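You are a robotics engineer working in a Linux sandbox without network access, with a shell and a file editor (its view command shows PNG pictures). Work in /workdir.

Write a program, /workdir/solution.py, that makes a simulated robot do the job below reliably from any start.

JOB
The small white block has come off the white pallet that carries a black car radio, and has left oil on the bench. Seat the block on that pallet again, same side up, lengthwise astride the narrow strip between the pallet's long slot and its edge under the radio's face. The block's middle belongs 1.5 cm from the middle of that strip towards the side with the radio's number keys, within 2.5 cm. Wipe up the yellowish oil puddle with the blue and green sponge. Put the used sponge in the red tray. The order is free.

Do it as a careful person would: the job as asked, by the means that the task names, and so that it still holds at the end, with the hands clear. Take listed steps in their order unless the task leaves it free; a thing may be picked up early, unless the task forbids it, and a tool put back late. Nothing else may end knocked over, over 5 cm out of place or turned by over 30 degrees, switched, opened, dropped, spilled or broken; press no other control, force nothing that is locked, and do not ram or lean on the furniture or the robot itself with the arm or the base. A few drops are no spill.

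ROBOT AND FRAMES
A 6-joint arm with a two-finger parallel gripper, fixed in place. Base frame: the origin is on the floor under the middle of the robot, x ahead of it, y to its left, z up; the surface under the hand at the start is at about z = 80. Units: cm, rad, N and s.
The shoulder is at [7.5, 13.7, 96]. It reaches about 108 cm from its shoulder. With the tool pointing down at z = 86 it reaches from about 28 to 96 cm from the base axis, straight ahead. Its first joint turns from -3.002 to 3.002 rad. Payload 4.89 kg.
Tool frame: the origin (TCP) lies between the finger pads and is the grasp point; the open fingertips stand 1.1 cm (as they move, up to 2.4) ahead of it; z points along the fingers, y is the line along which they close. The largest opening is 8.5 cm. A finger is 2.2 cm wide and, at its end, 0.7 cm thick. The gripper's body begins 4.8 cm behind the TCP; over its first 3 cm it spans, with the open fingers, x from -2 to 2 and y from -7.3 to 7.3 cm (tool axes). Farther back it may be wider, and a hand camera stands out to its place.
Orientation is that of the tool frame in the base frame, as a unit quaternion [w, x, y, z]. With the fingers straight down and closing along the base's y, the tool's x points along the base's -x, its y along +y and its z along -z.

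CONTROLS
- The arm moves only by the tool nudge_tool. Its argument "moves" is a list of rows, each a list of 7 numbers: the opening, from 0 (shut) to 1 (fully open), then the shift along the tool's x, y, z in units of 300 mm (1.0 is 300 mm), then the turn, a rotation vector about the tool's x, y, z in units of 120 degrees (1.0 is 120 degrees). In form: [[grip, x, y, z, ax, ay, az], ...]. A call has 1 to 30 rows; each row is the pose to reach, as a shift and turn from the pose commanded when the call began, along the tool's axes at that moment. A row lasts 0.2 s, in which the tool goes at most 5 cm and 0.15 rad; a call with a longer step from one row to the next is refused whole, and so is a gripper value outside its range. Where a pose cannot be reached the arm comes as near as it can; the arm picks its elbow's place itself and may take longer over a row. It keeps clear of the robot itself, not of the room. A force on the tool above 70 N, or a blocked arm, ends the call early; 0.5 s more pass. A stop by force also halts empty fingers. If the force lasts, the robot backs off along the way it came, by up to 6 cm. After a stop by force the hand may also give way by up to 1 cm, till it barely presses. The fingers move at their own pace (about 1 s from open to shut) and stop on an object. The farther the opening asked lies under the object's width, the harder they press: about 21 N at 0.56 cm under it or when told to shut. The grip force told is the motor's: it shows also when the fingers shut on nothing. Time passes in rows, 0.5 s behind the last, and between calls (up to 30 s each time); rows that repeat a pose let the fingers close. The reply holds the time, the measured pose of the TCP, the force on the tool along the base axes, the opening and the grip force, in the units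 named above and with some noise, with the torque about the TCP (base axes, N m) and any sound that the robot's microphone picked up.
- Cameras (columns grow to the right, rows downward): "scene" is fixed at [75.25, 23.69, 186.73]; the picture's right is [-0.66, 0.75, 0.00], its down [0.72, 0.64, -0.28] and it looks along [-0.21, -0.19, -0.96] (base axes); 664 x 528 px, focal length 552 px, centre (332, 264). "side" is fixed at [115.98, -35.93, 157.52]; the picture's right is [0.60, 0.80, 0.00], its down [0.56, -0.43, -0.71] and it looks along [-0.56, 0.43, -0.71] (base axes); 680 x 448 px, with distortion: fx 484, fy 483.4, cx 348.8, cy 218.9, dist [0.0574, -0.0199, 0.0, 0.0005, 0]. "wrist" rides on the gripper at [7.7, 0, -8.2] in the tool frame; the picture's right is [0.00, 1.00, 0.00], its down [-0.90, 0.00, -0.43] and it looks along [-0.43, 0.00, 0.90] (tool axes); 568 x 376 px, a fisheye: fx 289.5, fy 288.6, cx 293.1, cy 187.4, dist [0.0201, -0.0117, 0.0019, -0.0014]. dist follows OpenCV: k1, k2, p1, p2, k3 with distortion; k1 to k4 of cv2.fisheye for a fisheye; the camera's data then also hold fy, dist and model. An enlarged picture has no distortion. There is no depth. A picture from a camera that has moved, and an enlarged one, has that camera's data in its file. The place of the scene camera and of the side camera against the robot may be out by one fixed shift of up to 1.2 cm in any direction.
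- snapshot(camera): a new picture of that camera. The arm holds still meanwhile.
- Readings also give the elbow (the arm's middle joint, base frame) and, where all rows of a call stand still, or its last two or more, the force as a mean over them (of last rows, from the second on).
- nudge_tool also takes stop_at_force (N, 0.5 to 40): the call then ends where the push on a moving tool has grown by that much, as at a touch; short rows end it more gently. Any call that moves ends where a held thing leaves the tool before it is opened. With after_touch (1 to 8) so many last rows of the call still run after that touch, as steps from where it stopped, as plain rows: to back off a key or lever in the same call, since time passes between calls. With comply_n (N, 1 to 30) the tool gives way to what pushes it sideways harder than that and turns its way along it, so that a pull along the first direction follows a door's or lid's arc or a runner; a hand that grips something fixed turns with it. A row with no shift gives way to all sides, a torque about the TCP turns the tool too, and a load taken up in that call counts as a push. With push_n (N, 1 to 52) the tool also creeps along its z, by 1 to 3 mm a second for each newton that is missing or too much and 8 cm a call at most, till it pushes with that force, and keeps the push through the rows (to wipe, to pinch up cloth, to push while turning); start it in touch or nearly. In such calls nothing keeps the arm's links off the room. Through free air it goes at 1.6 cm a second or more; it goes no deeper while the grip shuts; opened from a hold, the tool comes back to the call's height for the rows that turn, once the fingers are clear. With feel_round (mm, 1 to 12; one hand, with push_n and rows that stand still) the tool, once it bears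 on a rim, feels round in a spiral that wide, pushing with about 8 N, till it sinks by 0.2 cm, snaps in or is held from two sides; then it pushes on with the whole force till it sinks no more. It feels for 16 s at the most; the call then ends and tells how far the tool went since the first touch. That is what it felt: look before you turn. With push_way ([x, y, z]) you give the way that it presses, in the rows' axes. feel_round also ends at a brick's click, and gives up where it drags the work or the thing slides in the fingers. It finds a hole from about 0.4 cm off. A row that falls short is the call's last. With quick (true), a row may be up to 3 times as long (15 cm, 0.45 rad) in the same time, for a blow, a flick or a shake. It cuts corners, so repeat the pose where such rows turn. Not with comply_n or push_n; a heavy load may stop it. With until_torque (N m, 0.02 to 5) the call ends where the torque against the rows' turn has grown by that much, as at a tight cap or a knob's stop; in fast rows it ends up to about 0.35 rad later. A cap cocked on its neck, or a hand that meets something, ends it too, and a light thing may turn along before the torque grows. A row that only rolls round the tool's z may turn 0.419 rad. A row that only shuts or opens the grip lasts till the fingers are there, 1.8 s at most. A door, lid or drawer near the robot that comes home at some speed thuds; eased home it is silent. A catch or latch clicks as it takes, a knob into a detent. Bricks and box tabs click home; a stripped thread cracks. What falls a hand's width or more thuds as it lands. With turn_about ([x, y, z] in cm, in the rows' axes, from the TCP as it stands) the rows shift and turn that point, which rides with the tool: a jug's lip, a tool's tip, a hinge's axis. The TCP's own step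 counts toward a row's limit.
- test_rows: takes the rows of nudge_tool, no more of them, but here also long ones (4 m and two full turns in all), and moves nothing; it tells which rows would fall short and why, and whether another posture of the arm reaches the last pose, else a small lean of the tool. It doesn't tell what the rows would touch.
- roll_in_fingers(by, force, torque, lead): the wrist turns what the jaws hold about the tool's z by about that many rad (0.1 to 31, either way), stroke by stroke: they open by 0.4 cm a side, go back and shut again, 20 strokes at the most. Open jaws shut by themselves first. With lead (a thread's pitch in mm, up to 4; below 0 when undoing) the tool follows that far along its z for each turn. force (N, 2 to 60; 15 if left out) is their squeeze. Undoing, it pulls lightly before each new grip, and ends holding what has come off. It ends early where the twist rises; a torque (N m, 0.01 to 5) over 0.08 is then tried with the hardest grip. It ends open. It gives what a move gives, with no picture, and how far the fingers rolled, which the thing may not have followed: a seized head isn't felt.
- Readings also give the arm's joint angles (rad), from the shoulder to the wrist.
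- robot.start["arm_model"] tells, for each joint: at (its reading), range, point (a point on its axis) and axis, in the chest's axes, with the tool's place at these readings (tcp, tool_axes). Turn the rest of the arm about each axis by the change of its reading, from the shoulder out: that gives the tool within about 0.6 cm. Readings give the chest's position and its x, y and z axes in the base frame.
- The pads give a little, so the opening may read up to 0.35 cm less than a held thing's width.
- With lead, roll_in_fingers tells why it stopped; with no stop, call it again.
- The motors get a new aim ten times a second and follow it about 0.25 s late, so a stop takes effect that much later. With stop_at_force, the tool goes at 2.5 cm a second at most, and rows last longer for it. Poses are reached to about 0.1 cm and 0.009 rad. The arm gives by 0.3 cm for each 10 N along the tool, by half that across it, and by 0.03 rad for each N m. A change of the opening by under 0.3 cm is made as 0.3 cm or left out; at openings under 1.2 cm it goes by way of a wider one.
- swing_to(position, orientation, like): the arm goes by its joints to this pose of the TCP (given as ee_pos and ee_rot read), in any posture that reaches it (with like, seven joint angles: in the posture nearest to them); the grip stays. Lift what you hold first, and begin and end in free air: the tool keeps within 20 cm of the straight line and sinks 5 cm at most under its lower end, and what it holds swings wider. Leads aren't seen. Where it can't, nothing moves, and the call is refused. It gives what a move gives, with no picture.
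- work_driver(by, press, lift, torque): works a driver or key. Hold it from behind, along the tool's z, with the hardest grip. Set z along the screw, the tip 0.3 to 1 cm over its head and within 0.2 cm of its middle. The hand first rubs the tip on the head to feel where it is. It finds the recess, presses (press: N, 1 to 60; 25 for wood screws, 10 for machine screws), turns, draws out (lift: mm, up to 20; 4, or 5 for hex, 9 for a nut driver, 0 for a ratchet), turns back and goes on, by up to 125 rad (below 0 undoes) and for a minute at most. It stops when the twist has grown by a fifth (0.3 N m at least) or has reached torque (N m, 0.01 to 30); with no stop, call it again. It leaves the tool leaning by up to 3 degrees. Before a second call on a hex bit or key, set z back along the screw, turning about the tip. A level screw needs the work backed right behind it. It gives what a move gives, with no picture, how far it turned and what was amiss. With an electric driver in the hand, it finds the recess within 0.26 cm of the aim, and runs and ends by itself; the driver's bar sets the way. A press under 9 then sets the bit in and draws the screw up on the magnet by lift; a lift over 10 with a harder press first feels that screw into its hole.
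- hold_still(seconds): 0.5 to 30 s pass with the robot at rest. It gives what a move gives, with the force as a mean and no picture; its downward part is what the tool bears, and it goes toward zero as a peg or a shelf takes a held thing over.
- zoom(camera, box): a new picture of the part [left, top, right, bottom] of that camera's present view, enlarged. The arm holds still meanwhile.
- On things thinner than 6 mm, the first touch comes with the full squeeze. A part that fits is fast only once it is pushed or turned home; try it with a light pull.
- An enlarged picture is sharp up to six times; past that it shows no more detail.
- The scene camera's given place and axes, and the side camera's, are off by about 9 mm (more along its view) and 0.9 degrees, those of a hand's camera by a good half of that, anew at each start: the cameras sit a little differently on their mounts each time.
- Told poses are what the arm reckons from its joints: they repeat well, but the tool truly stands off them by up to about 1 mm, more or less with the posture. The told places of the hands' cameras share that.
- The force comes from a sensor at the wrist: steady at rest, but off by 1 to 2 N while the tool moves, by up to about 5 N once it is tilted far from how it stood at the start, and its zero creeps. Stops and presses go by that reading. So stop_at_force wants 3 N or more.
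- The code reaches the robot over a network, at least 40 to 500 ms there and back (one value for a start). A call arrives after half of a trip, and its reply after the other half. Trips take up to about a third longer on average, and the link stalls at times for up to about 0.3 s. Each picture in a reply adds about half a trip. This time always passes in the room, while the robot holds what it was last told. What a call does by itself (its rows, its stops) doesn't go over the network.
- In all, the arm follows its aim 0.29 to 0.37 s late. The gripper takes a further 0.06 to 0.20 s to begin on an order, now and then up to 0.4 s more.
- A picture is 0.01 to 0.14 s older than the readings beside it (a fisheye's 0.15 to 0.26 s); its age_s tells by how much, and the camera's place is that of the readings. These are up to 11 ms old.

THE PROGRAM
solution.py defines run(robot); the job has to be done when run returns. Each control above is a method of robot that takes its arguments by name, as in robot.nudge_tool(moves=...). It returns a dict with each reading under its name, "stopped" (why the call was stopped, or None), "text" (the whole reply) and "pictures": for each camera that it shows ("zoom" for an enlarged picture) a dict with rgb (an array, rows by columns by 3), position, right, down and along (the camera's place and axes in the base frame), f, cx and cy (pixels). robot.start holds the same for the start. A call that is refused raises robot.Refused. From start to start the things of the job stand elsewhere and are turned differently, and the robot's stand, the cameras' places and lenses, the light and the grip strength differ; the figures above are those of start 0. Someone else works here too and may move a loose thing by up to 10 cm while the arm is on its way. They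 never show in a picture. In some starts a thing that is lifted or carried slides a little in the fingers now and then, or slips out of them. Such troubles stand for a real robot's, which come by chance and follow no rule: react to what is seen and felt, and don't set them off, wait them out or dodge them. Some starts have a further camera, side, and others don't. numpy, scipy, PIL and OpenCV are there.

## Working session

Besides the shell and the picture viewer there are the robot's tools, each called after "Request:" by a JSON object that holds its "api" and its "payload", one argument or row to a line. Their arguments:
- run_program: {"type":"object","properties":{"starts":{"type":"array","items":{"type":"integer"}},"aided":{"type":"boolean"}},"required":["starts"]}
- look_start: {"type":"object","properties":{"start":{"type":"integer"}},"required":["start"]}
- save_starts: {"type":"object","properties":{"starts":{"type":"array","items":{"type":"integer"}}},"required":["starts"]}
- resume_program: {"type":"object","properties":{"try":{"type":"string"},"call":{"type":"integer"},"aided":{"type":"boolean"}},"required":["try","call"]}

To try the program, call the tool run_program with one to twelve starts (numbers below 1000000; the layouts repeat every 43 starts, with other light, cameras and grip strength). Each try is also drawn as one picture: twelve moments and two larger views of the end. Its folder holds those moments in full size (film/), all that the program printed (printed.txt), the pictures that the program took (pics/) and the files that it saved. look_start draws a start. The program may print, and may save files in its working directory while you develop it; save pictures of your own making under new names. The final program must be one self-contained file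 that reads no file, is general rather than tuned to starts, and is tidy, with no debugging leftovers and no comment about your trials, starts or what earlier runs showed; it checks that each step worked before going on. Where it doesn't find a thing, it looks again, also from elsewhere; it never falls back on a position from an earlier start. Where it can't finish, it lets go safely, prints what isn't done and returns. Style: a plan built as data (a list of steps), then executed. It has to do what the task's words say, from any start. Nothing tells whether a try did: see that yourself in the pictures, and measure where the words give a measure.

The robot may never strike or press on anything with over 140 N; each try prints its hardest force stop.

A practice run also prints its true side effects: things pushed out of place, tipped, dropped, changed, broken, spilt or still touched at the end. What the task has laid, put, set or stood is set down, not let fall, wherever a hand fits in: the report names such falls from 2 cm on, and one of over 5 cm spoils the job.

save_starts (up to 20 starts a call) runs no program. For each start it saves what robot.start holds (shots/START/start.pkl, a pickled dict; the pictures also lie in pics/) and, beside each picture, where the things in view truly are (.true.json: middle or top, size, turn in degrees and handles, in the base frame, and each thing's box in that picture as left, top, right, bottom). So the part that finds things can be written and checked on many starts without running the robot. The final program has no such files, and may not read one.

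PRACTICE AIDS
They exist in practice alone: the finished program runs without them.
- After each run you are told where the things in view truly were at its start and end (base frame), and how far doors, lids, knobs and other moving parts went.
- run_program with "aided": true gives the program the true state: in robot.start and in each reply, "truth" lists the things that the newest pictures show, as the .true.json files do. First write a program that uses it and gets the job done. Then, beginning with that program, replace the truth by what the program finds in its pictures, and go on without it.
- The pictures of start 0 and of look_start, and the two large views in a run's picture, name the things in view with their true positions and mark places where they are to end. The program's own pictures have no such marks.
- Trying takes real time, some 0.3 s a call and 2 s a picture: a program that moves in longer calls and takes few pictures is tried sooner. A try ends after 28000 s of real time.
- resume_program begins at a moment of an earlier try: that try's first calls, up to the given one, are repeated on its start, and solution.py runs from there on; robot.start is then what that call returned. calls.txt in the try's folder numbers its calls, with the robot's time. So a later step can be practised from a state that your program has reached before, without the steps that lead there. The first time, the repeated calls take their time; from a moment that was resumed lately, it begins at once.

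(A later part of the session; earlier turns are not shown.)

View /workdir/tmp/a.png

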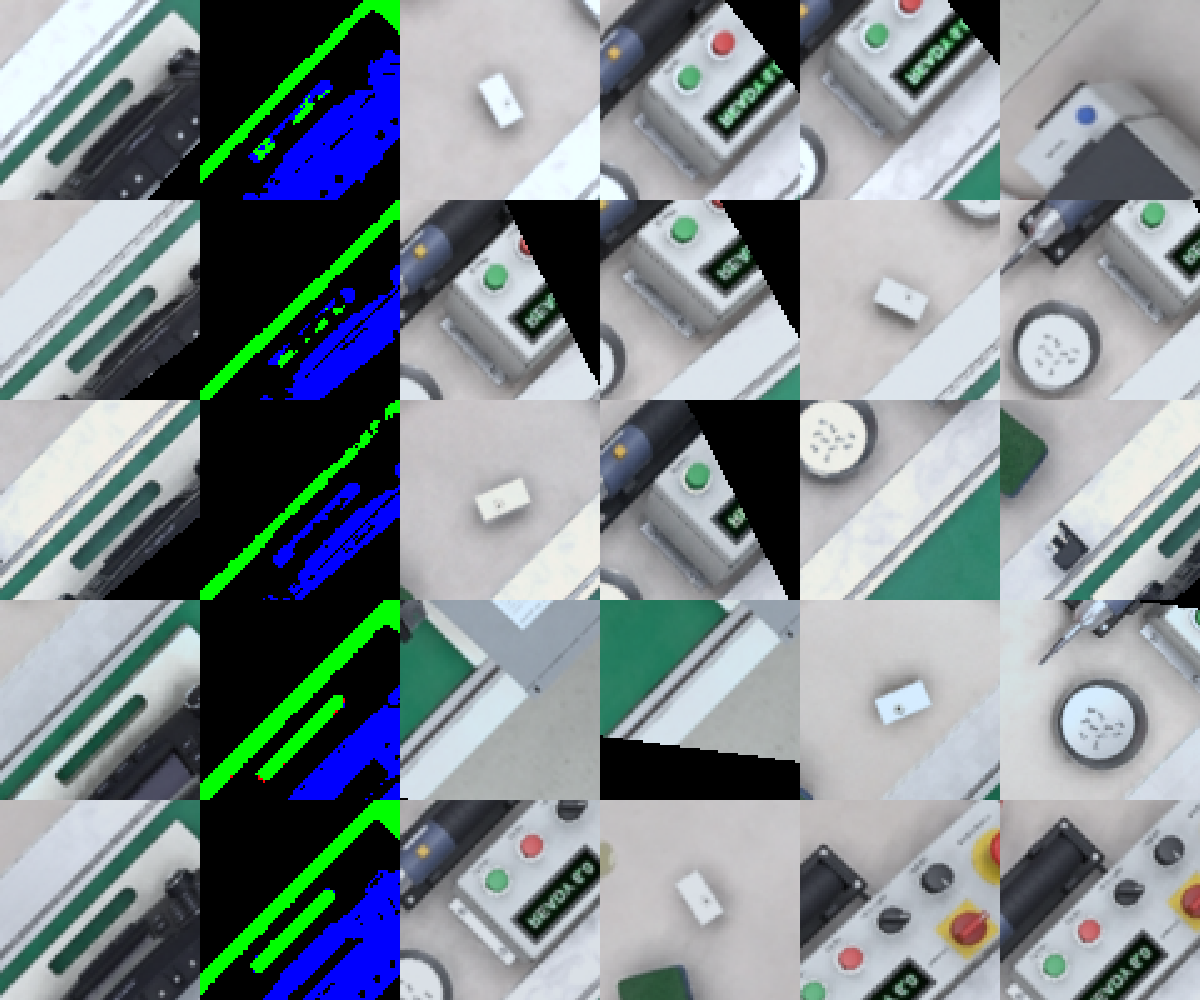

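```bash
cd /workdir; ls; ls dev runs; wc -l dev/*; cat dev/p1_head.py
```

```text
dev
pics
runs
shots
solution.py
start0
tab.py
tmp
tools_m.py
dev:
base.py
geo1.py
hand.py
p1_head.py
p2_edges.py
stats.py
t_dbg.py
t_edge.py
t_spot.py

runs:
002_start0
003_start0
004_start0
005_start0
   54 dev/base.py
   46 dev/geo1.py
   23 dev/hand.py
  354 dev/p1_head.py
  184 dev/p2_edges.py
   28 dev/stats.py
   15 dev/t_dbg.py
   20 dev/t_edge.py
   17 dev/t_spot.py
  741 total
"""Seat the white block on the radio's pallet, wipe up the oil, put the sponge in the red tray.

Lengths are in cm, angles in rad. A pose is a 4 x 4 matrix in the robot's base frame.
The fixed cameras only say where to look; what is touched is measured with the wrist camera.
"""
import math
from collections import namedtuple
from itertools import product

import cv2
import numpy as np
from scipy.ndimage import map_coordinates
from scipy.optimize import least_squares
from scipy.spatial.transform import Rotation

BENCH = 80.0
UP = np.array([0.0, 0.0, 1.0])
FULL_OPENING = 8.5

# Block frame: origin under the block's middle, x towards its lip, y along it, z up.
BLOCK_LENGTH = 5.0
BLOCK_PROFILE = ((-1.3, 0.0), (0.05, 0.0), (0.05, 1.3), (1.3, 1.3), (1.3, 1.8), (-1.3, 1.8))
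BLOCK_SCREW = (-0.41, -0.65, 0.48)
BLOCK_CENTRE = np.array([-0.35, 0.0, 1.0])

# Seat frame: the frame of the seated block, whose leg stands against the pallet's edge and
# whose lip lies across the strip. x points to the radio, the number keys are towards -y.
PALLET_EDGE, PALLET_TOP = 0.05, 1.2
SLOT_NEAR, SLOT_FAR, SLOT_LENGTH, SLOT_MIDDLE = 1.1, 2.95, 11.8, 1.5
RAIL_NEAR, RAIL_FAR, RAIL_TOP = -8.4, -1.6, 0.4

SPONGE_SIZES = ((9.0, 6.0, 3.2), (9.0, 3.2, 6.0))
TRAY_SIZE = (16.0, 11.0, 5.5)
TRAY_WALL = 0.3


class Setback(Exception):
    """An action did not have the result it should have; its step starts over."""


# ---------------------------------------------------------------- geometry

def heading(yaw):
    return np.array([math.cos(yaw), math.sin(yaw), 0.0])


def wrap(angle):
    return (angle + math.pi) % math.tau - math.pi


def frame(position=(0.0, 0.0, 0.0), turn=(0.0, 0.0, 0.0)):
    """The pose with this position and this rotation vector."""
    pose = np.eye(4)
    pose[:3, :3] = cv2.Rodrigues(np.array(turn, float))[0]
    pose[:3, 3] = position
    return pose


def level(position, yaw):
    return frame(position, (0.0, 0.0, yaw))


def shifted(pose, shift):
    return frame(shift) @ pose


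def place(pose, points):
    return np.asarray(points, float) @ pose[:3, :3].T + pose[:3, 3]


def yaw_of(pose):
    """The heading of a block, a tray or the tool, told by its y axis."""
    return math.atan2(-pose[0, 1], pose[1, 1])


def roll_of(pose):
    """How far a block is rolled about its length; above zero, the lip is down."""
    return math.atan2(-pose[2, 0], pose[2, 2])


def turn_between(first, second):
    return Rotation.from_matrix(first[:3, :3].T @ second[:3, :3]).as_rotvec()


def tool_pose(position, yaw, lean=0.0, side=0.0):
    """Fingers down and leaning towards yaw (and to its left by side), the camera behind them."""
    return level(position, yaw) @ frame(turn=(side, 0, 0)) @ frame(turn=(0, math.pi - lean, 0))


def rounded_rectangle(length, width, radii, per_corner=3):
    """Outline, anticlockwise; radii holds the corner radius at the +x and at the -x end."""
    points = []
    for corner, (sx, sy) in enumerate(((1, 1), (-1, 1), (-1, -1), (1, -1))):
        radius = radii[sx < 0]
        for angle in (corner + np.linspace(0, 1, per_corner)) * math.pi / 2:
            points.append((sx * (length / 2 - radius) + radius * math.cos(angle),
                           sy * (width / 2 - radius) + radius * math.sin(angle)))
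    return np.array(points)


def box_points(size, per_corner=3):
    """Lower and upper outline of a box with rounded corners that stands on the origin."""
    outline = rounded_rectangle(size[0], size[1], (0.8, 0.8), per_corner)
    return np.array([(x, y, z) for z in (0.0, size[2]) for x, y in outline])


class Grid:
    """A level raster of points: columns run along x, rows along y."""

    def __init__(self, centre, half, cell):
        self.cell = cell
        self.corner = np.array([centre[0] - half, centre[1] - half, centre[2]])
        steps = np.arange(0.0, 2 * half + cell / 2, cell)
        x, y = np.meshgrid(steps, steps)
        self.points = self.corner + np.dstack([x, y, np.zeros_like(x)])
        self.shape = x.shape

    def point(self, column, row):
        return self.corner + (column * self.cell, row * self.cell, 0.0)

    def pixels(self, points):
        return (np.asarray(points)[..., :2] - self.corner[:2]) / self.cell

    def disc(self, diameter):
        size = 2 * round(diameter / self.cell / 2) + 1
        return cv2.getStructuringElement(cv2.MORPH_ELLIPSE, (size, size))

    def morph(self, mask, operation, diameter):
        return cv2.morphologyEx(mask.astype(np.uint8), operation, self.disc(diameter)) > 0

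    def blobs(self, mask, least, most):
        """The connected parts of a mask whose area lies within these limits (cm2)."""
        count, labels, stats, _ = cv2.connectedComponentsWithStats(mask.astype(np.uint8))
        return [labels == i for i in range(1, count)
                if least <= stats[i, cv2.CC_STAT_AREA] * self.cell ** 2 <= most]

    def ring(self, blob, inner, outer):
        return (self.morph(blob, cv2.MORPH_DILATE, 2 * outer)
                & ~self.morph(blob, cv2.MORPH_DILATE, 2 * inner))


# ---------------------------------------------------------------- pictures

class View:
    """A picture with its camera. mount corrects the told pose of the camera."""

    def __init__(self, picture, mount=None, hidden=None):
        self.rgb = np.asarray(picture["rgb"], np.float32)
        self.told = np.eye(4)
        self.told[:3] = np.column_stack([picture[k] for k in ("right", "down", "along", "position")])
        self.pose = self.told if mount is None else self.told @ mount
        self.focal = np.array([picture["f"], picture.get("fy", picture["f"])])
        self.centre = np.array([picture["cx"], picture["cy"]])
        self.fisheye = picture.get("model") == "fisheye"
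        self.dist = picture.get("dist")
        self.hidden = hidden

    @property
    def eye(self):
        return self.pose[:3, 3]

    def project(self, points, pose=None):
        """Pixels of these points; far outside the picture for those out of the lens's field."""
        pose = self.pose if pose is None else pose
        local = (np.asarray(points, float) - pose[:3, 3]) @ pose[:3, :3]
        radius = np.hypot(local[..., :1], local[..., 1:2]) + 1e-9
        angle = np.arctan2(radius, local[..., 2:])
        if self.fisheye:
            bent = angle * np.polyval([*self.dist[::-1], 1.0], angle ** 2)
        else:
            bent = np.tan(angle)
            if self.dist is not None:
                bent = bent * np.polyval([self.dist[4], self.dist[1], self.dist[0], 1.0], bent ** 2)
        pixels = self.centre + self.focal * local[..., :2] / radius * bent
        return np.where(angle < 1.0, pixels, -1e4)

    def ground(self, pixel, height):
        """Where the ray of a pixel of an undistorted picture reaches this height."""
        ray = self.pose[:3, :3] @ [*((pixel - self.centre) / self.focal), 1.0]
        return self.eye + ray * (height - self.eye[2]) / ray[2]

    def inside(self, pixels):
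        return ((pixels >= 1) & (pixels <= np.array(self.rgb.shape[1::-1]) - 2)).all(axis=-1)


class Overhead:
    """A view redrawn from above on a grid, white-balanced and sorted by colour."""

    def __init__(self, view, grid):
        self.view, self.grid = view, grid
        rgb = cv2.GaussianBlur(view.rgb, (0, 0), 0.7)
        top = rgb.max(axis=2)
        grey = (top - rgb.min(axis=2) < 0.3 * top) & (top >= 0.55 * np.percentile(top, 90))
        white = np.median(rgb[grey], axis=0) if grey.any() else np.full(3, 200, np.float32)
        pixels = view.project(grid.points).astype(np.float32)
        self.seen = view.inside(pixels)
        if view.hidden:
            self.seen &= ~view.hidden(grid.points)
        self.image = cv2.remap(rgb / white, pixels, None, cv2.INTER_LINEAR) * self.seen[..., None]
        r, g, b = self.image.transpose(2, 0, 1)
        self.light = self.image.mean(axis=2)
        greenish = (g - r > 0.16 * g) & (g > 0.15) & (b < 1.04 * g)
        self.green = greenish & (b - r < 0.52 * (g - r))
        self.belt = greenish & ~self.green
        self.blue = (b > 1.15 * g) & (b > 1.4 * r) & (b > 0.2) & (g < 0.62)
        self.red = (r > 1.4 * g) & (r > 1.4 * b) & (r > 0.25) & (b > 0.6 * g)
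        self.sponge = self.green | self.blue
        self.pale = (self.light > 0.6) & (np.ptp(self.image, axis=2) < 0.2 * self.light)
        self.dark = self.seen & (self.light < 0.4) & ~(self.sponge | self.belt | self.red)

    def share(self, mask, region):
        """How much of the visible part of a region lies in a mask."""
        return (mask & region).sum() / max((self.seen & region).sum(), 1)

    def oil(self):
        """Where the bench is tinted olive: less blue than the pale surface around it."""
        weight = self.pale.astype(np.float32)
        window = (round(20 / self.grid.cell),) * 2
        around = cv2.blur(self.image * weight[..., None], window) + 1e-4
        around /= cv2.blur(weight, window)[..., None] + 1e-4
        r, g, b = (self.image / around + 1e-4).transpose(2, 0, 1)
        tint = 1 - b / g
        strong = self.grid.morph(self.seen & ((tint > 0.5) | self.green), cv2.MORPH_DILATE, 1.5)
        return self.seen & ~strong & (tint > 0.075) & (abs(r / g - 0.97) < 0.1) & (g > 0.55)


# ---------------------------------------------------------------- spotting things by colour

Spot = namedtuple("Spot", "score position detail")


def spot_trays(top):
    grid = top.grid
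    red = grid.morph(top.red, cv2.MORPH_CLOSE, 1.5)
    return [Spot(min(blob.sum() * grid.cell ** 2 / 180, 1.0), grid.points[blob].mean(axis=0), None)
            for blob in grid.blobs(grid.morph(red, cv2.MORPH_OPEN, 1.0), 50, 600)]


def spot_sponges(top):
    grid, spots = top.grid, []
    for blob in grid.blobs(grid.morph(grid.morph(top.sponge, cv2.MORPH_CLOSE, 0.8),
                                      cv2.MORPH_OPEN, 2.0), 18, 150):
        area = blob.sum() * grid.cell ** 2
        free = top.share(top.pale | top.red, grid.ring(blob, 1.0, 2.5))
        green = min(0.3 + top.share(top.green, blob), 1.0)
        if free > 0.35:
            spots.append(Spot(min(area / 55, 1.0) * free * green, grid.points[blob].mean(axis=0), None))
    return spots


def spot_puddles(top):
    """Olive patches on clear bench; the detail is the patch's outline."""
    grid, spots = top.grid, []
    oil = top.oil()
    for blob in grid.blobs(grid.morph(grid.morph(oil, cv2.MORPH_CLOSE, 1.5), cv2.MORPH_OPEN, 0.7), 2, 120):
        points = grid.points[blob]
        hull = cv2.convexHull(points[:, :2].astype(np.float32))
        filled = cv2.fillConvexPoly(np.zeros(grid.shape, np.uint8),
                                    np.round(grid.pixels(hull)).astype(np.int32), 1) > 0
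        ring = grid.ring(filled, 0.7, 2.0)
        clear = top.share(top.pale & ~oil, ring)
        if clear > 0.7 and ring.any() and top.seen[ring].mean() > 0.6:
            tint = 1 - top.image[blob][:, 2].mean() / top.image[blob][:, 1].mean()
            score = clear * min(cv2.contourArea(hull) / 15, 1.0) * min(tint / 0.2, 1.0)
            spots.append(Spot(score, grid.points[filled].mean(axis=0), hull[:, 0].astype(float)))
    return spots


def spot_seats(top):
    """Long slots in a white pallet with the black radio beside them; the detail is the seat."""
    grid, spots = top.grid, []
    for blob in grid.blobs(top.belt, 3, 30):
        points = grid.points[blob]
        centre = points.mean(axis=0)
        along, across = np.linalg.svd(points - centre, full_matrices=False)[2][:2]
        length, width = np.ptp(points @ along), np.ptp(points @ across)
        white = top.share(top.light > 0.55, grid.ring(blob, 0.4, 0.9))
        if not (8 < length < 14 and width < 2.8 and white > 0.5):
            continue
        lengthwise, crosswise = (grid.points - centre) @ along, (grid.points - centre) @ across
        black = [top.share(top.dark, (abs(lengthwise) < 8) & (abs(side * crosswise - 6) < 3.5))
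                 for side in (1, -1)]
        if abs(black[0] - black[1]) > 0.2:
            inward = across * np.sign(black[0] - black[1])
            seat = level((*centre[:2], BENCH), math.atan2(inward[1], inward[0]))
            seat = seat @ frame((-(SLOT_NEAR + SLOT_FAR) / 2, -SLOT_MIDDLE, 0))
            spots.append(Spot(abs(black[0] - black[1]) * white, seat[:3, 3], seat))
    return spots


def spot_blocks(top, most=4):
    """Patches of the block's size that are whiter than an even, pale surround."""
    grid = top.grid
    white = top.image.min(axis=2)
    x, y = (Grid((0, 0, 0), 5, grid.cell).points[..., k] for k in (0, 1))
    best = np.full(grid.shape, -1.0, np.float32)
    for yaw in np.arange(0, math.pi, math.pi / 12):
        along = x * math.cos(yaw) + y * math.sin(yaw)
        across = y * math.cos(yaw) - x * math.sin(yaw)
        ends, sides = (abs(across) < 1.2), (abs(along) < 2.4)
        parts = [(abs(along) < 2.2) & (abs(across) < 1.0),
                 ends & (abs(along - 3.6) < 0.6), ends & (abs(along + 3.6) < 0.6),
                 sides & (abs(across - 2.4) < 0.6), sides & (abs(across + 2.4) < 0.6)]
        middle, *around = [cv2.filter2D(white, -1, (p / p.sum()).astype(np.float32)) for p in parts]
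        best = np.maximum(best, np.where(middle > 0.85, middle - np.max(around, axis=0), -1))
    distance = np.hypot(x, y)
    ring = ((distance > 3.7) & (distance < 5)).astype(np.float32)
    mean, square = (cv2.filter2D(white ** k, -1, ring / ring.sum()) for k in (1, 2))
    score = best / (1 + np.maximum(square - mean ** 2, 0) / 0.08 ** 2)
    rows, columns = np.nonzero((score == cv2.dilate(score, grid.disc(5))) & (score > 0.02))
    spots = [Spot(float(score[r, c]), grid.point(c, r), None) for r, c in zip(rows, columns)]
    return sorted(spots, key=lambda spot: -spot.score)[:most]


Fit = namedtuple("Fit", "pose size match seen")


def fit_box(top, colour, covers, size, near):
    """The upright box whose outline best matches the patch of a colour next to a point.

    covers marks what may be in front of the box. match is the overlap of patch and outline,
    seen the part of the outline in which the colour shows.
    """
    grid, eye = top.grid, top.view.eye
    blobs = grid.blobs(grid.morph(colour, cv2.MORPH_OPEN, 0.6), 6, 900)
    if not blobs:
        return None
    gaps = [np.linalg.norm(grid.points[blob][:, :2] - near[:2], axis=1).min() for blob in blobs]
    patch = np.any([blob for blob, gap in zip(blobs, gaps) if gap < min(gaps) + size[1] / 2], axis=0)
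    weight = np.where(patch, 1.0, np.where(covers | ~top.seen, 0.0, -1.0)).astype(np.float32)
    position = np.array([*grid.points[patch].mean(axis=0)[:2], BENCH])
    corners = box_points(size)
    yaws = np.arange(0, math.pi, 0.1)
    for _ in range(3):
        trials = []
        for yaw in yaws:
            points = place(level(position, yaw), corners)
            points = eye + (points - eye) * (eye[2] - grid.corner[2]) / (eye[2] - points[:, 2:])
            outline = cv2.convexHull(np.round(grid.pixels(points) * 16).astype(np.int32))
            origin = outline.min(axis=(0, 1)) // 16
            shape = cv2.fillConvexPoly(np.zeros((outline.max(axis=(0, 1)) // 16 - origin + 2)[::-1], np.uint8),
                                       outline - origin * 16, 255, cv2.LINE_AA, 4) > 160
            total = cv2.filter2D(weight, -1, shape.astype(np.float32), anchor=(0, 0),
                                 borderType=cv2.BORDER_CONSTANT)
            row, column = np.unravel_index(total.argmax(), total.shape)
            trials.append((total[row, column], yaw, (column - origin[0], row - origin[1]), shape, row, column))
        _, yaw, shift, shape, row, column = max(trials, key=lambda trial: trial[0])
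        position = position + np.array([*shift, 0]) * grid.cell
        yaws = yaw + np.arange(-0.16, 0.17, 0.02)
    covered = weight[row:row + shape.shape[0], column:column + shape.shape[1]]
    covered = covered[shape[:covered.shape[0], :covered.shape[1]]]
    hits = (covered > 0).sum()
    return Fit(level(position, yaw), size, hits / (patch.sum() + (covered < 0).sum()), hits / shape.sum())
```

```bash
cd /workdir; cat dev/p2_edges.py; echo ------; cat dev/t_edge.py; echo -----; cat dev/base.py
```

```text
# ---------------------------------------------------------------- measuring things by their edges

class Shape:
    """Points along a thing's edges. Where lit is set, the brighter side is left of each edge."""

    def __init__(self, lines, solids=(), lit=False, spacing=0.3):
        points, tangents, lengths = [], [], []
        for line in lines:
            for start, end in zip(np.array(line[:-1], float), np.array(line[1:], float)):
                length = np.linalg.norm(end - start)
                count = math.ceil(length / spacing - 1e-6)
                points += [start + (end - start) * (k + 0.5) / count for k in range(count)]
                tangents += [(end - start) / max(length, 1e-9)] * count
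                lengths += [length / max(count, 1)] * count
        self.points, self.tangents, self.lengths = np.array(points), np.array(tangents), np.array(lengths)
        self.solids, self.lit = np.array(solids), lit
        self.middle = (self.points.min(axis=0) + self.points.max(axis=0)) / 2

    def drawn(self, pose, view):
        """The edge points that a view can see: indices, pixels and normals in the picture."""
        eye = place(np.linalg.inv(pose), view.eye)
        clear = np.ones(len(self.points), bool)
        for low, high in self.solids:
            limits = (np.array([low + 0.03, high - 0.03])[:, None] - self.points) / (eye - self.points + 1e-9)
            clear &= np.maximum(limits.min(axis=0).max(axis=1), 0) > limits.max(axis=0).min(axis=1)
        index = np.nonzero(clear)[0]
        pixels = view.project(place(pose, self.points[index]))
        along = view.project(place(pose, self.points[index] + 0.01 * self.tangents[index])) - pixels
        along /= np.linalg.norm(along, axis=1, keepdims=True) + 1e-9
        return index, pixels, np.column_stack([along[:, 1], -along[:, 0]])


def block_shape():
    half = BLOCK_LENGTH / 2
    ends = [[(x, y, z) for x, z in BLOCK_PROFILE + BLOCK_PROFILE[:1]] for y in (-half, half)]
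    sides = [[(x, -half, z), (x, half, z)] for x, z in BLOCK_PROFILE]
    (back, foot), (inner, _), _, (tip, under), (_, top), _ = BLOCK_PROFILE
    x, y, radius = BLOCK_SCREW
    screw = [(x, y, top) + radius * heading(a) for a in np.linspace(0, math.tau, 17)]
    solids = [((back, -half, foot), (inner, half, top)), ((back, -half, under), (tip, half, top))]
    return Shape(ends + sides + [screw], solids)


def pallet_shape():
    width = SLOT_FAR - SLOT_NEAR
    outline = rounded_rectangle(SLOT_LENGTH, width, (0.4, width / 2), 6)
    slot = [(SLOT_NEAR + width / 2 + b, SLOT_MIDDLE + a, PALLET_TOP) for a, b in outline]
    edge = [(PALLET_EDGE, SLOT_MIDDLE + 7, PALLET_TOP), (PALLET_EDGE, SLOT_MIDDLE - 7, PALLET_TOP)]
    return Shape([slot + slot[:1], edge], lit=True)


BLOCK, PALLET = block_shape(), pallet_shape()
BLOCK_CORNERS = np.array([(x, y, z) for x, z in BLOCK_PROFILE for y in (-BLOCK_LENGTH / 2, 0, BLOCK_LENGTH / 2)])
RESTING_ROLLS = (0.0, math.pi / 4, -math.pi / 2, math.pi)


def resting_block(position, yaw, roll):
    """The block with its middle over a point of a surface, lying on it with this roll."""
    pose = frame(turn=(0, 0, yaw)) @ frame(turn=(0, roll, 0))
    middle = place(pose, BLOCK.middle)
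    return shifted(pose, np.asarray(position) - (*middle[:2], place(pose, BLOCK_CORNERS)[:, 2].min()))


class CloseUp(View):
    """An enlarged picture of a point, with the steps in its brightness."""

    STEP = 0.012
    DIRECTIONS = 16

    def __init__(self, picture, mount, target):
        super().__init__(picture, mount)
        self.scale = self.focal[0] / ((target - self.eye) @ self.pose[:3, 2])
        light = np.log(self.rgb.mean(axis=2) + 15)
        fine = max(self.scale / 30, 1.3)
        band = cv2.GaussianBlur(light, (0, 0), fine) - cv2.GaussianBlur(light, (0, 0), 3.5 * fine)
        self.slopes = np.array(np.gradient(band)[::-1]) * fine

    def steps(self, pixels, normals, lit):
        """How clearly (0 to 1) and how steeply the brightness steps along these normals."""
        slope = np.stack([map_coordinates(s, (pixels[..., 1], pixels[..., 0]), order=1) for s in self.slopes], -1)
        rise = (slope * normals).sum(axis=-1)
        rise = rise if lit else abs(rise)
        return np.clip(rise / self.STEP, 0, 1) * (rise > 0.88 * np.linalg.norm(slope, axis=-1)), rise

    def scan(self, shape, poses, radius):
        """Slides each pose over the picture; gives (score, pose) at its best place, best first."""
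        cell = max(round(self.scale / 9), 1)
        reach = round(radius * self.scale / cell)
        strength = np.linalg.norm(self.slopes, axis=0)
        maps = []
        for angle in np.arange(self.DIRECTIONS) * math.tau / self.DIRECTIONS:
            rise = self.slopes[0] * math.cos(angle) + self.slopes[1] * math.sin(angle)
            rise = rise if shape.lit else abs(rise)
            edge = (np.clip(rise / self.STEP / 1.5, 0, 1) * (rise > 0.92 * strength)).astype(np.float32)
            edge = cv2.dilate(cv2.blur(edge, (3, 3)), np.ones((cell + 2, cell + 2)))[::cell, ::cell]
            maps.append(np.pad(edge - 0.5, 2 * reach + 1))
        results = []
        for pose in poses:
            index, pixels, normals = shape.drawn(pose, self)
            corners = np.round(pixels / cell).astype(int) + reach + 1
            bins = np.round(np.arctan2(normals[:, 1], normals[:, 0]) / math.tau * self.DIRECTIONS).astype(int)
            total = np.zeros((2 * reach + 1,) * 2, np.float32)
            for (u, v), k, length in zip(corners, bins % self.DIRECTIONS, shape.lengths[index]):
                window = maps[k][max(v, 0):v + len(total), max(u, 0):u + len(total)]
                if window.shape == total.shape:
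                    total += length * window
            shift = (np.array(np.unravel_index(total.argmax(), total.shape)[::-1]) - reach) * cell
            middle = place(pose, shape.middle)
            moved = self.ground(self.project(middle) + shift, middle[2])
            results.append((total.max(), shifted(pose, moved - middle)))
        return sorted(results, key=lambda result: -result[0])

    def match(self, shape, pose, reach):
        """Pairs edge points of the shape with the picture's edges that lie within reach."""
        index, pixels, normals = shape.drawn(pose, self)
        offsets = np.linspace(-1, 1, 41) * reach * self.scale
        clarity, rise = self.steps(pixels[:, None] + offsets[:, None] * normals[:, None], normals[:, None], shape.lit)
        peak = np.zeros(rise.shape, bool)
        peak[:, 1:-1] = (rise[:, 1:-1] >= rise[:, :-2]) & (rise[:, 1:-1] > rise[:, 2:])
        merit = peak * clarity * np.sqrt(np.clip(rise, 0, 6 * self.STEP)) * np.exp(-np.linspace(-1, 1, 41) ** 2)
        best = merit.argmax(axis=1)
        weight = (clarity * peak)[np.arange(len(best)), best] * shape.lengths[index]
        return Match(self, shape.points[index], pixels + offsets[best, None] * normals, normals, weight,
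                     (shape.lengths[index] * self.inside(pixels)).sum())


Match = namedtuple("Match", "view points pixels normals weights length")
Measure = namedtuple("Measure", "pose score share")

# How far a pose may give while it is fitted: shifts along and turns about the base's axes.
LEVEL = (5.0, 5.0, 0.1, 0.003, 0.003, 1.0)
FREE = (5.0, 5.0, 1.0, 0.3, 0.3, 1.0)
MOUNT_GIVE = (0.5, 0.5, 0.5, 0.01, 0.01, 0.01)


def nudged(pose, middle, change):
    """A pose shifted along the base's axes and turned about a point of its own."""
    pivot = place(pose, middle)
    return frame(pivot + change[:3], change[3:6]) @ shifted(pose, -pivot)


def misfits(match, pose, camera=None):
    """Distances of matched points from their edges, weighted, in units of the usual error."""
    pixels = match.view.project(place(pose, match.points), camera)
    miss = ((pixels - match.pixels) * match.normals).sum(axis=1) / match.view.scale / 0.03
    return miss / np.sqrt(1 + abs(miss) / 2) * np.sqrt(match.weights)


def measure(shape, guess, views, give):
    """Draws a pose onto the edges in the views and tells how much of them it explains."""
    change = np.zeros(6)
    for reach in (0.35, 0.25, 0.15, 0.1):
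        matches = [view.match(shape, nudged(guess, shape.middle, change), reach) for view in views]

        def residuals(x):
            pose = nudged(guess, shape.middle, x)
            return np.concatenate([misfits(m, pose) for m in matches] + [x / give])

        change = least_squares(residuals, change, x_scale=(1, 1, 1, 0.3, 0.3, 0.3), max_nfev=8).x
    pose = nudged(guess, shape.middle, change)
    matches = [view.match(shape, pose, 0.08) for view in views]
    found, length = sum(m.weights.sum() for m in matches), sum(m.length for m in matches)
    return Measure(pose, (found - 0.5 * length) / len(views), found / max(length, 10 * len(views)))


def recognise(shape, poses, view, radius, give, keep=8):
    """The best fits, in a view, of a shape that stands within radius of one of these poses."""
    scanned = view.scan(shape, poses, radius)
    scanned = view.scan(shape, [pose for _, pose in scanned[:5 * keep]], 0.6)
    fits = [measure(shape, pose, [view], give) for _, pose in scanned[:keep]]
    return sorted(fits, key=lambda fit: -fit.score)


def solve_mount(shape, matches, guess):
    """The correction of the wrist camera's mount under which all views show one level pose."""
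    def residuals(x):
        pose, mount = nudged(guess, shape.middle, x), frame(x[6:9], x[9:])
        return np.concatenate([misfits(m, pose, m.view.told @ mount) for m in matches] + [x / (LEVEL + MOUNT_GIVE)])

    result = least_squares(residuals, np.zeros(12), x_scale=(1, 1, 1, 0.1, 0.1, 0.1) * 2)
    error = math.sqrt(2 * result.cost / sum(m.weights.sum() for m in matches))
    return frame(result.x[6:9], result.x[9:]), nudged(guess, shape.middle, result.x), error

------
import sys,pickle,json,time,glob
exec(open('dev/p1_head.py').read()); exec(open('dev/p2_edges.py').read())
def draw(v,shape,pose,txt=''):
    im=np.ascontiguousarray(v.rgb[...,::-1].astype('u1')); m=v.match(shape,pose,.08); i,px,n=shape.drawn(pose,v)
    for p,w in zip(px,m.weights/shape.lengths[i]): cv2.circle(im,tuple(np.round(p).astype(int)),2,(0,255,0) if w>.5 else (0,0,255),-1)
    cv2.putText(im,txt,(5,25),0,.8,(255,0,0),2); return im
def desc(p): return '%s yaw %.1f roll %.1f pitch %.1f'%(np.round(place(p,BLOCK.middle),2),math.degrees(yaw_of(p)),math.degrees(roll_of(p)),math.degrees(p[2,1]))
if __name__=='__main__':
    from tools_m import montage
    ims=[]; mount=np.eye(4); M=[]
    for n in 'g0 g1 g2'.split():
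        c=pickle.load(open(f'runs/002_start0/{n}z.pkl','rb'))['pictures']['zoom']; g=np.array([91.5,16,80]); v=CloseUp(c,mount,g); t=time.time()
        f=recognise(PALLET,[level(g,math.pi/4+a) for a in np.arange(-.08,.09,.02)],v,3,FREE,3)
        print(n,[(round(q.score,1),round(q.share,2)) for q in f],np.round(f[0].pose[:3,3],2),time.time()-t); ims.append(draw(v,PALLET,f[0].pose,n)); M.append(v.match(PALLET,f[0].pose,.1))
    mount,seat,e=solve_mount(PALLET,M,level([90.7,16.8,80],math.pi/4)); print(np.round(mount[:3,3],2),turn_between(np.eye(4),mount),seat[:3,3],yaw_of(seat),e)
    for r,n,g in [(2,'b0',(84.9,.9)),(2,'b1',(84.9,.9)),(2,'b2',(84.9,.9)),(3,'h2',(75.7,2.4)),(3,'h1',(84.9,.9)),(3,'h4',(75.5,2.6)),(3,'h10',(91.2,17.3)),(4,'h2',(76.4,4.3)),(4,'h10',(90.8,16.9))]:
        c=pickle.load(open(f'runs/00{r}_start0/{n}z.pkl','rb'))['pictures']['zoom']; g=np.array([g[0]+1,g[1]-1,80]); v=CloseUp(c,mount,g+UP); t=time.time()
        f=recognise(BLOCK,[resting_block(g,a,ro) for ro in RESTING_ROLLS for a in np.arange(0,math.tau,.1)],v,4,FREE)
        print(n,[(round(q.score,1),round(q.share,2),round(math.degrees(roll_of(q.pose)))) for q in f[:8]],'\n   ',desc(f[0].pose),round(time.time()-t,1)); ims.append(draw(v,BLOCK,f[0].pose,n))
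    montage(ims,'tmp/a.png',4,400,400)
-----
import math, pickle
import numpy as np, cv2
from scipy.spatial.transform import Rotation as Rot

UP = np.array([0., 0., 1.])
def unit(v):
    v = np.asarray(v, float); return v / np.linalg.norm(v)
def heading(a):
    return np.array([math.cos(a), math.sin(a), 0.])
def tool_rot(yaw, lean=0.):
    """camera behind, looking toward yaw; fingers lean toward yaw"""
    h = heading(yaw)
    z = h * math.sin(lean) - UP * math.cos(lean)
    y = np.cross(UP, h)
    return np.column_stack([np.cross(y, z), y, z])
class Arm:
    def __init__(s, robot):
        s.robot = robot; s.grip = 1.; s.take(robot.start); s.n = 0
    def take(s, r):
        s.last = r; s.p = np.array(r['ee_pos'], float); q = r['ee_rot']
        s.R = Rot.from_quat([q[1], q[2], q[3], q[0]]).as_matrix(); return r
    def rows(s, p, R, step=4., turn=.13, grip=None):
        d = s.R.T @ (np.asarray(p) - s.p); w = Rot.from_matrix(s.R.T @ R).as_rotvec()
        n = max(1, math.ceil(max(np.linalg.norm(d) / step, np.linalg.norm(w) / turn)))
        g = s.grip if grip is None else grip
        return [[g, *(d * k / n / 30), *(w * k / n / (2 * math.pi / 3))] for k in range(1, n + 1)]
    def move(s, p, R=None, step=4., turn=.13, **kw):
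        R = s.R if R is None else R
        while True:
            rows = s.rows(p, R, step, turn)
            r = s.take(s.robot.nudge_tool(moves=[[float(x) for x in q] for q in rows[:30]], **kw))
            if len(rows) <= 30 or r['stopped']: break
        print('move', np.round(p, 2), '->', s.p, 'F', r['ft_force'], 'T', r['wrist_torque'], 'w', r['gripper_width'], r['stopped'], 't', r['time_s'])
        return r
    def jaws(s, g, n=1):
        s.grip = g
        r = s.take(s.robot.nudge_tool(moves=[[g, 0, 0, 0, 0, 0, 0]] * n))
        print('jaws', g, r['gripper_width'], r['grasp_force'], r['stopped'])
        return r
    def save(s, name, r):
        pickle.dump(r, open(name + '.pkl', 'wb'))
        for c, p in r['pictures'].items():
            cv2.imwrite(f'{name}_{c}.png', p['rgb'][..., ::-1])
        return r
def project(c, P):
    d = np.asarray(P, float) - c['position']
    x, y, z = d @ c['right'], d @ c['down'], d @ c['along']
    if c.get('model') == 'fisheye':
        r = np.hypot(x, y); t = np.arctan2(r, z); k = c['dist']
        td = t * (1 + k[0]*t**2 + k[1]*t**4 + k[2]*t**6 + k[3]*t**8)
        a, b = x / r * td, y / r * td
    else:
        a, b = x / z, y / z
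    return np.array([c['cx'] + c['f'] * a, c['cy'] + c.get('fy', c['f']) * b])
```

```bash
cd /workdir; sed -i "1s/.*/import sys,pickle,json,time,glob; sys.path.insert(0,'.')/" dev/t_edge.py; python3 dev/t_edge.py; nproc; free -g
```

```text
g0 [(np.float64(20.1), np.float64(1.0)), (np.float64(20.1), np.float64(1.0)), (np.float64(20.1), np.float64(1.0))] [90.84 16.34 79.99] 0.12395954132080078
g1 [(np.float64(20.1), np.float64(1.0)), (np.float64(20.1), np.float64(1.0)), (np.float64(20.1), np.float64(1.0))] [90.79 16.36 80.  ] 0.11813092231750488
g2 [(np.float64(19.9), np.float64(1.0)), (np.float64(19.9), np.float64(1.0)), (np.float64(19.9), np.float64(1.0))] [90.83 16.39 79.91] 0.12376284599304199
[-0.    0.16  0.07] [ 0.00134442  0.00207177 -0.00239005] [90.94059013 16.50421313 79.97758358] 0.780039840938712 0.6581321980305134
b0 [(np.float64(13.3), np.float64(0.93), 1), (np.float64(13.0), np.float64(0.92), 1), (np.float64(13.0), np.float64(0.92), 1), (np.float64(13.0), np.float64(0.92), 1), (np.float64(12.9), np.float64(0.92), 4), (np.float64(11.0), np.float64(0.86), 6), (np.float64(4.3), np.float64(0.63), 172), (np.float64(4.0), np.float64(0.63), -2)] 
    [85.03  0.71 80.64] yaw 152.8 roll 0.6 pitch -1.0 0.6
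b1 [(np.float64(12.9), np.float64(0.96), 0), (np.float64(12.9), np.float64(0.96), 0), (np.float64(12.6), np.float64(0.95), 0), (np.float64(12.0), np.float64(0.95), 1), (np.float64(8.6), np.float64(0.82), 3), (np.float64(8.3), np.float64(0.81), 3), (np.float64(5.9), np.float64(0.65), -178), (np.float64(4.7), np.float64(0.62), -175)] 
    [84.9   0.69 80.86] yaw 152.3 roll -0.5 pitch -0.1 0.5
b2 [(np.float64(15.5), np.float64(0.99), 1), (np.float64(15.5), np.float64(0.99), 1), (np.float64(15.5), np.float64(0.99), 1), (np.float64(15.5), np.float64(0.99), 1), (np.float64(10.7), np.float64(0.9), 49), (np.float64(10.7), np.float64(0.9), 49), (np.float64(10.4), np.float64(0.89), 49), (np.float64(9.5), np.float64(0.92), 49)] 
    [84.79  0.59 80.8 ] yaw 152.4 roll 0.8 pitch -0.1 0.5
h2 [(np.float64(13.8), np.float64(1.0), -1), (np.float64(13.8), np.float64(1.0), -1), (np.float64(13.8), np.float64(1.0), -1), (np.float64(13.8), np.float64(1.0), -1), (np.float64(8.9), np.float64(0.78), 44), (np.float64(8.6), np.float64(0.77), 45), (np.float64(8.5), np.float64(0.77), 45), (np.float64(8.3), np.float64(0.72), 171)] 
    [75.69  2.24 80.74] yaw 46.9 roll -1.0 pitch -0.6 0.5
h1 [(np.float64(11.1), np.float64(0.95), 5), (np.float64(10.9), np.float64(0.94), 6), (np.float64(10.9), np.float64(0.94), 8), (np.float64(10.7), np.float64(0.94), 8), (np.float64(8.4), np.float64(0.76), -180), (np.float64(8.3), np.float64(0.8), 43), (np.float64(7.5), np.float64(0.78), 180), (np.float64(7.4), np.float64(0.77), 42)] 
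    [84.8   0.64 80.7 ] yaw 155.2 roll 5.2 pitch -1.5 0.5
h4 [(np.float64(12.2), np.float64(0.94), -1), (np.float64(12.2), np.float64(0.94), -1), (np.float64(11.7), np.float64(0.93), 0), (np.float64(11.7), np.float64(0.92), -1), (np.float64(10.8), np.float64(0.89), 0), (np.float64(10.7), np.float64(0.85), 51), (np.float64(10.6), np.float64(0.85), 50), (np.float64(7.8), np.float64(0.81), 50)] 
    [75.69  2.53 80.73] yaw 46.5 roll -0.6 pitch -0.3 0.5
h10 [(np.float64(13.6), np.float64(0.99), -1), (np.float64(12.9), np.float64(0.96), -2), (np.float64(12.7), np.float64(0.97), 47), (np.float64(10.6), np.float64(0.83), -180), (np.float64(10.3), np.float64(0.82), -180), (np.float64(8.9), np.float64(0.8), -88), (np.float64(8.1), np.float64(0.77), 0), (np.float64(6.7), np.float64(0.71), -5)] 
    [91.24 17.08 81.95] yaw 45.1 roll -1.0 pitch -1.3 0.6
h2 [(np.float64(14.7), np.float64(0.97), 42), (np.float64(12.1), np.float64(0.94), 42), (np.float64(11.5), np.float64(0.92), 47), (np.float64(7.7), np.float64(0.76), 0), (np.float64(4.3), np.float64(0.63), -4), (np.float64(4.2), np.float64(0.64), -89), (np.float64(3.9), np.float64(0.63), -89), (np.float64(-0.3), np.float64(0.49), -4)] 
    [76.32  4.16 80.76] yaw 53.7 roll 41.6 pitch 3.6 0.6
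h10 [(np.float64(13.1), np.float64(0.97), -1), (np.float64(13.1), np.float64(0.97), -1), (np.float64(12.0), np.float64(0.93), -2), (np.float64(12.0), np.float64(0.93), -3), (np.float64(10.7), np.float64(0.81), -102), (np.float64(10.7), np.float64(0.8), 179), (np.float64(10.7), np.float64(0.8), 179), (np.float64(6.6), np.float64(0.69), -102)] 
    [90.83 16.67 80.83] yaw 44.5 roll -0.6 pitch 0.1 0.6
2
               total        used        free      shared  buff/cache   available
Mem:               3           0           3           0           0           3
Swap:              0           0           0
```

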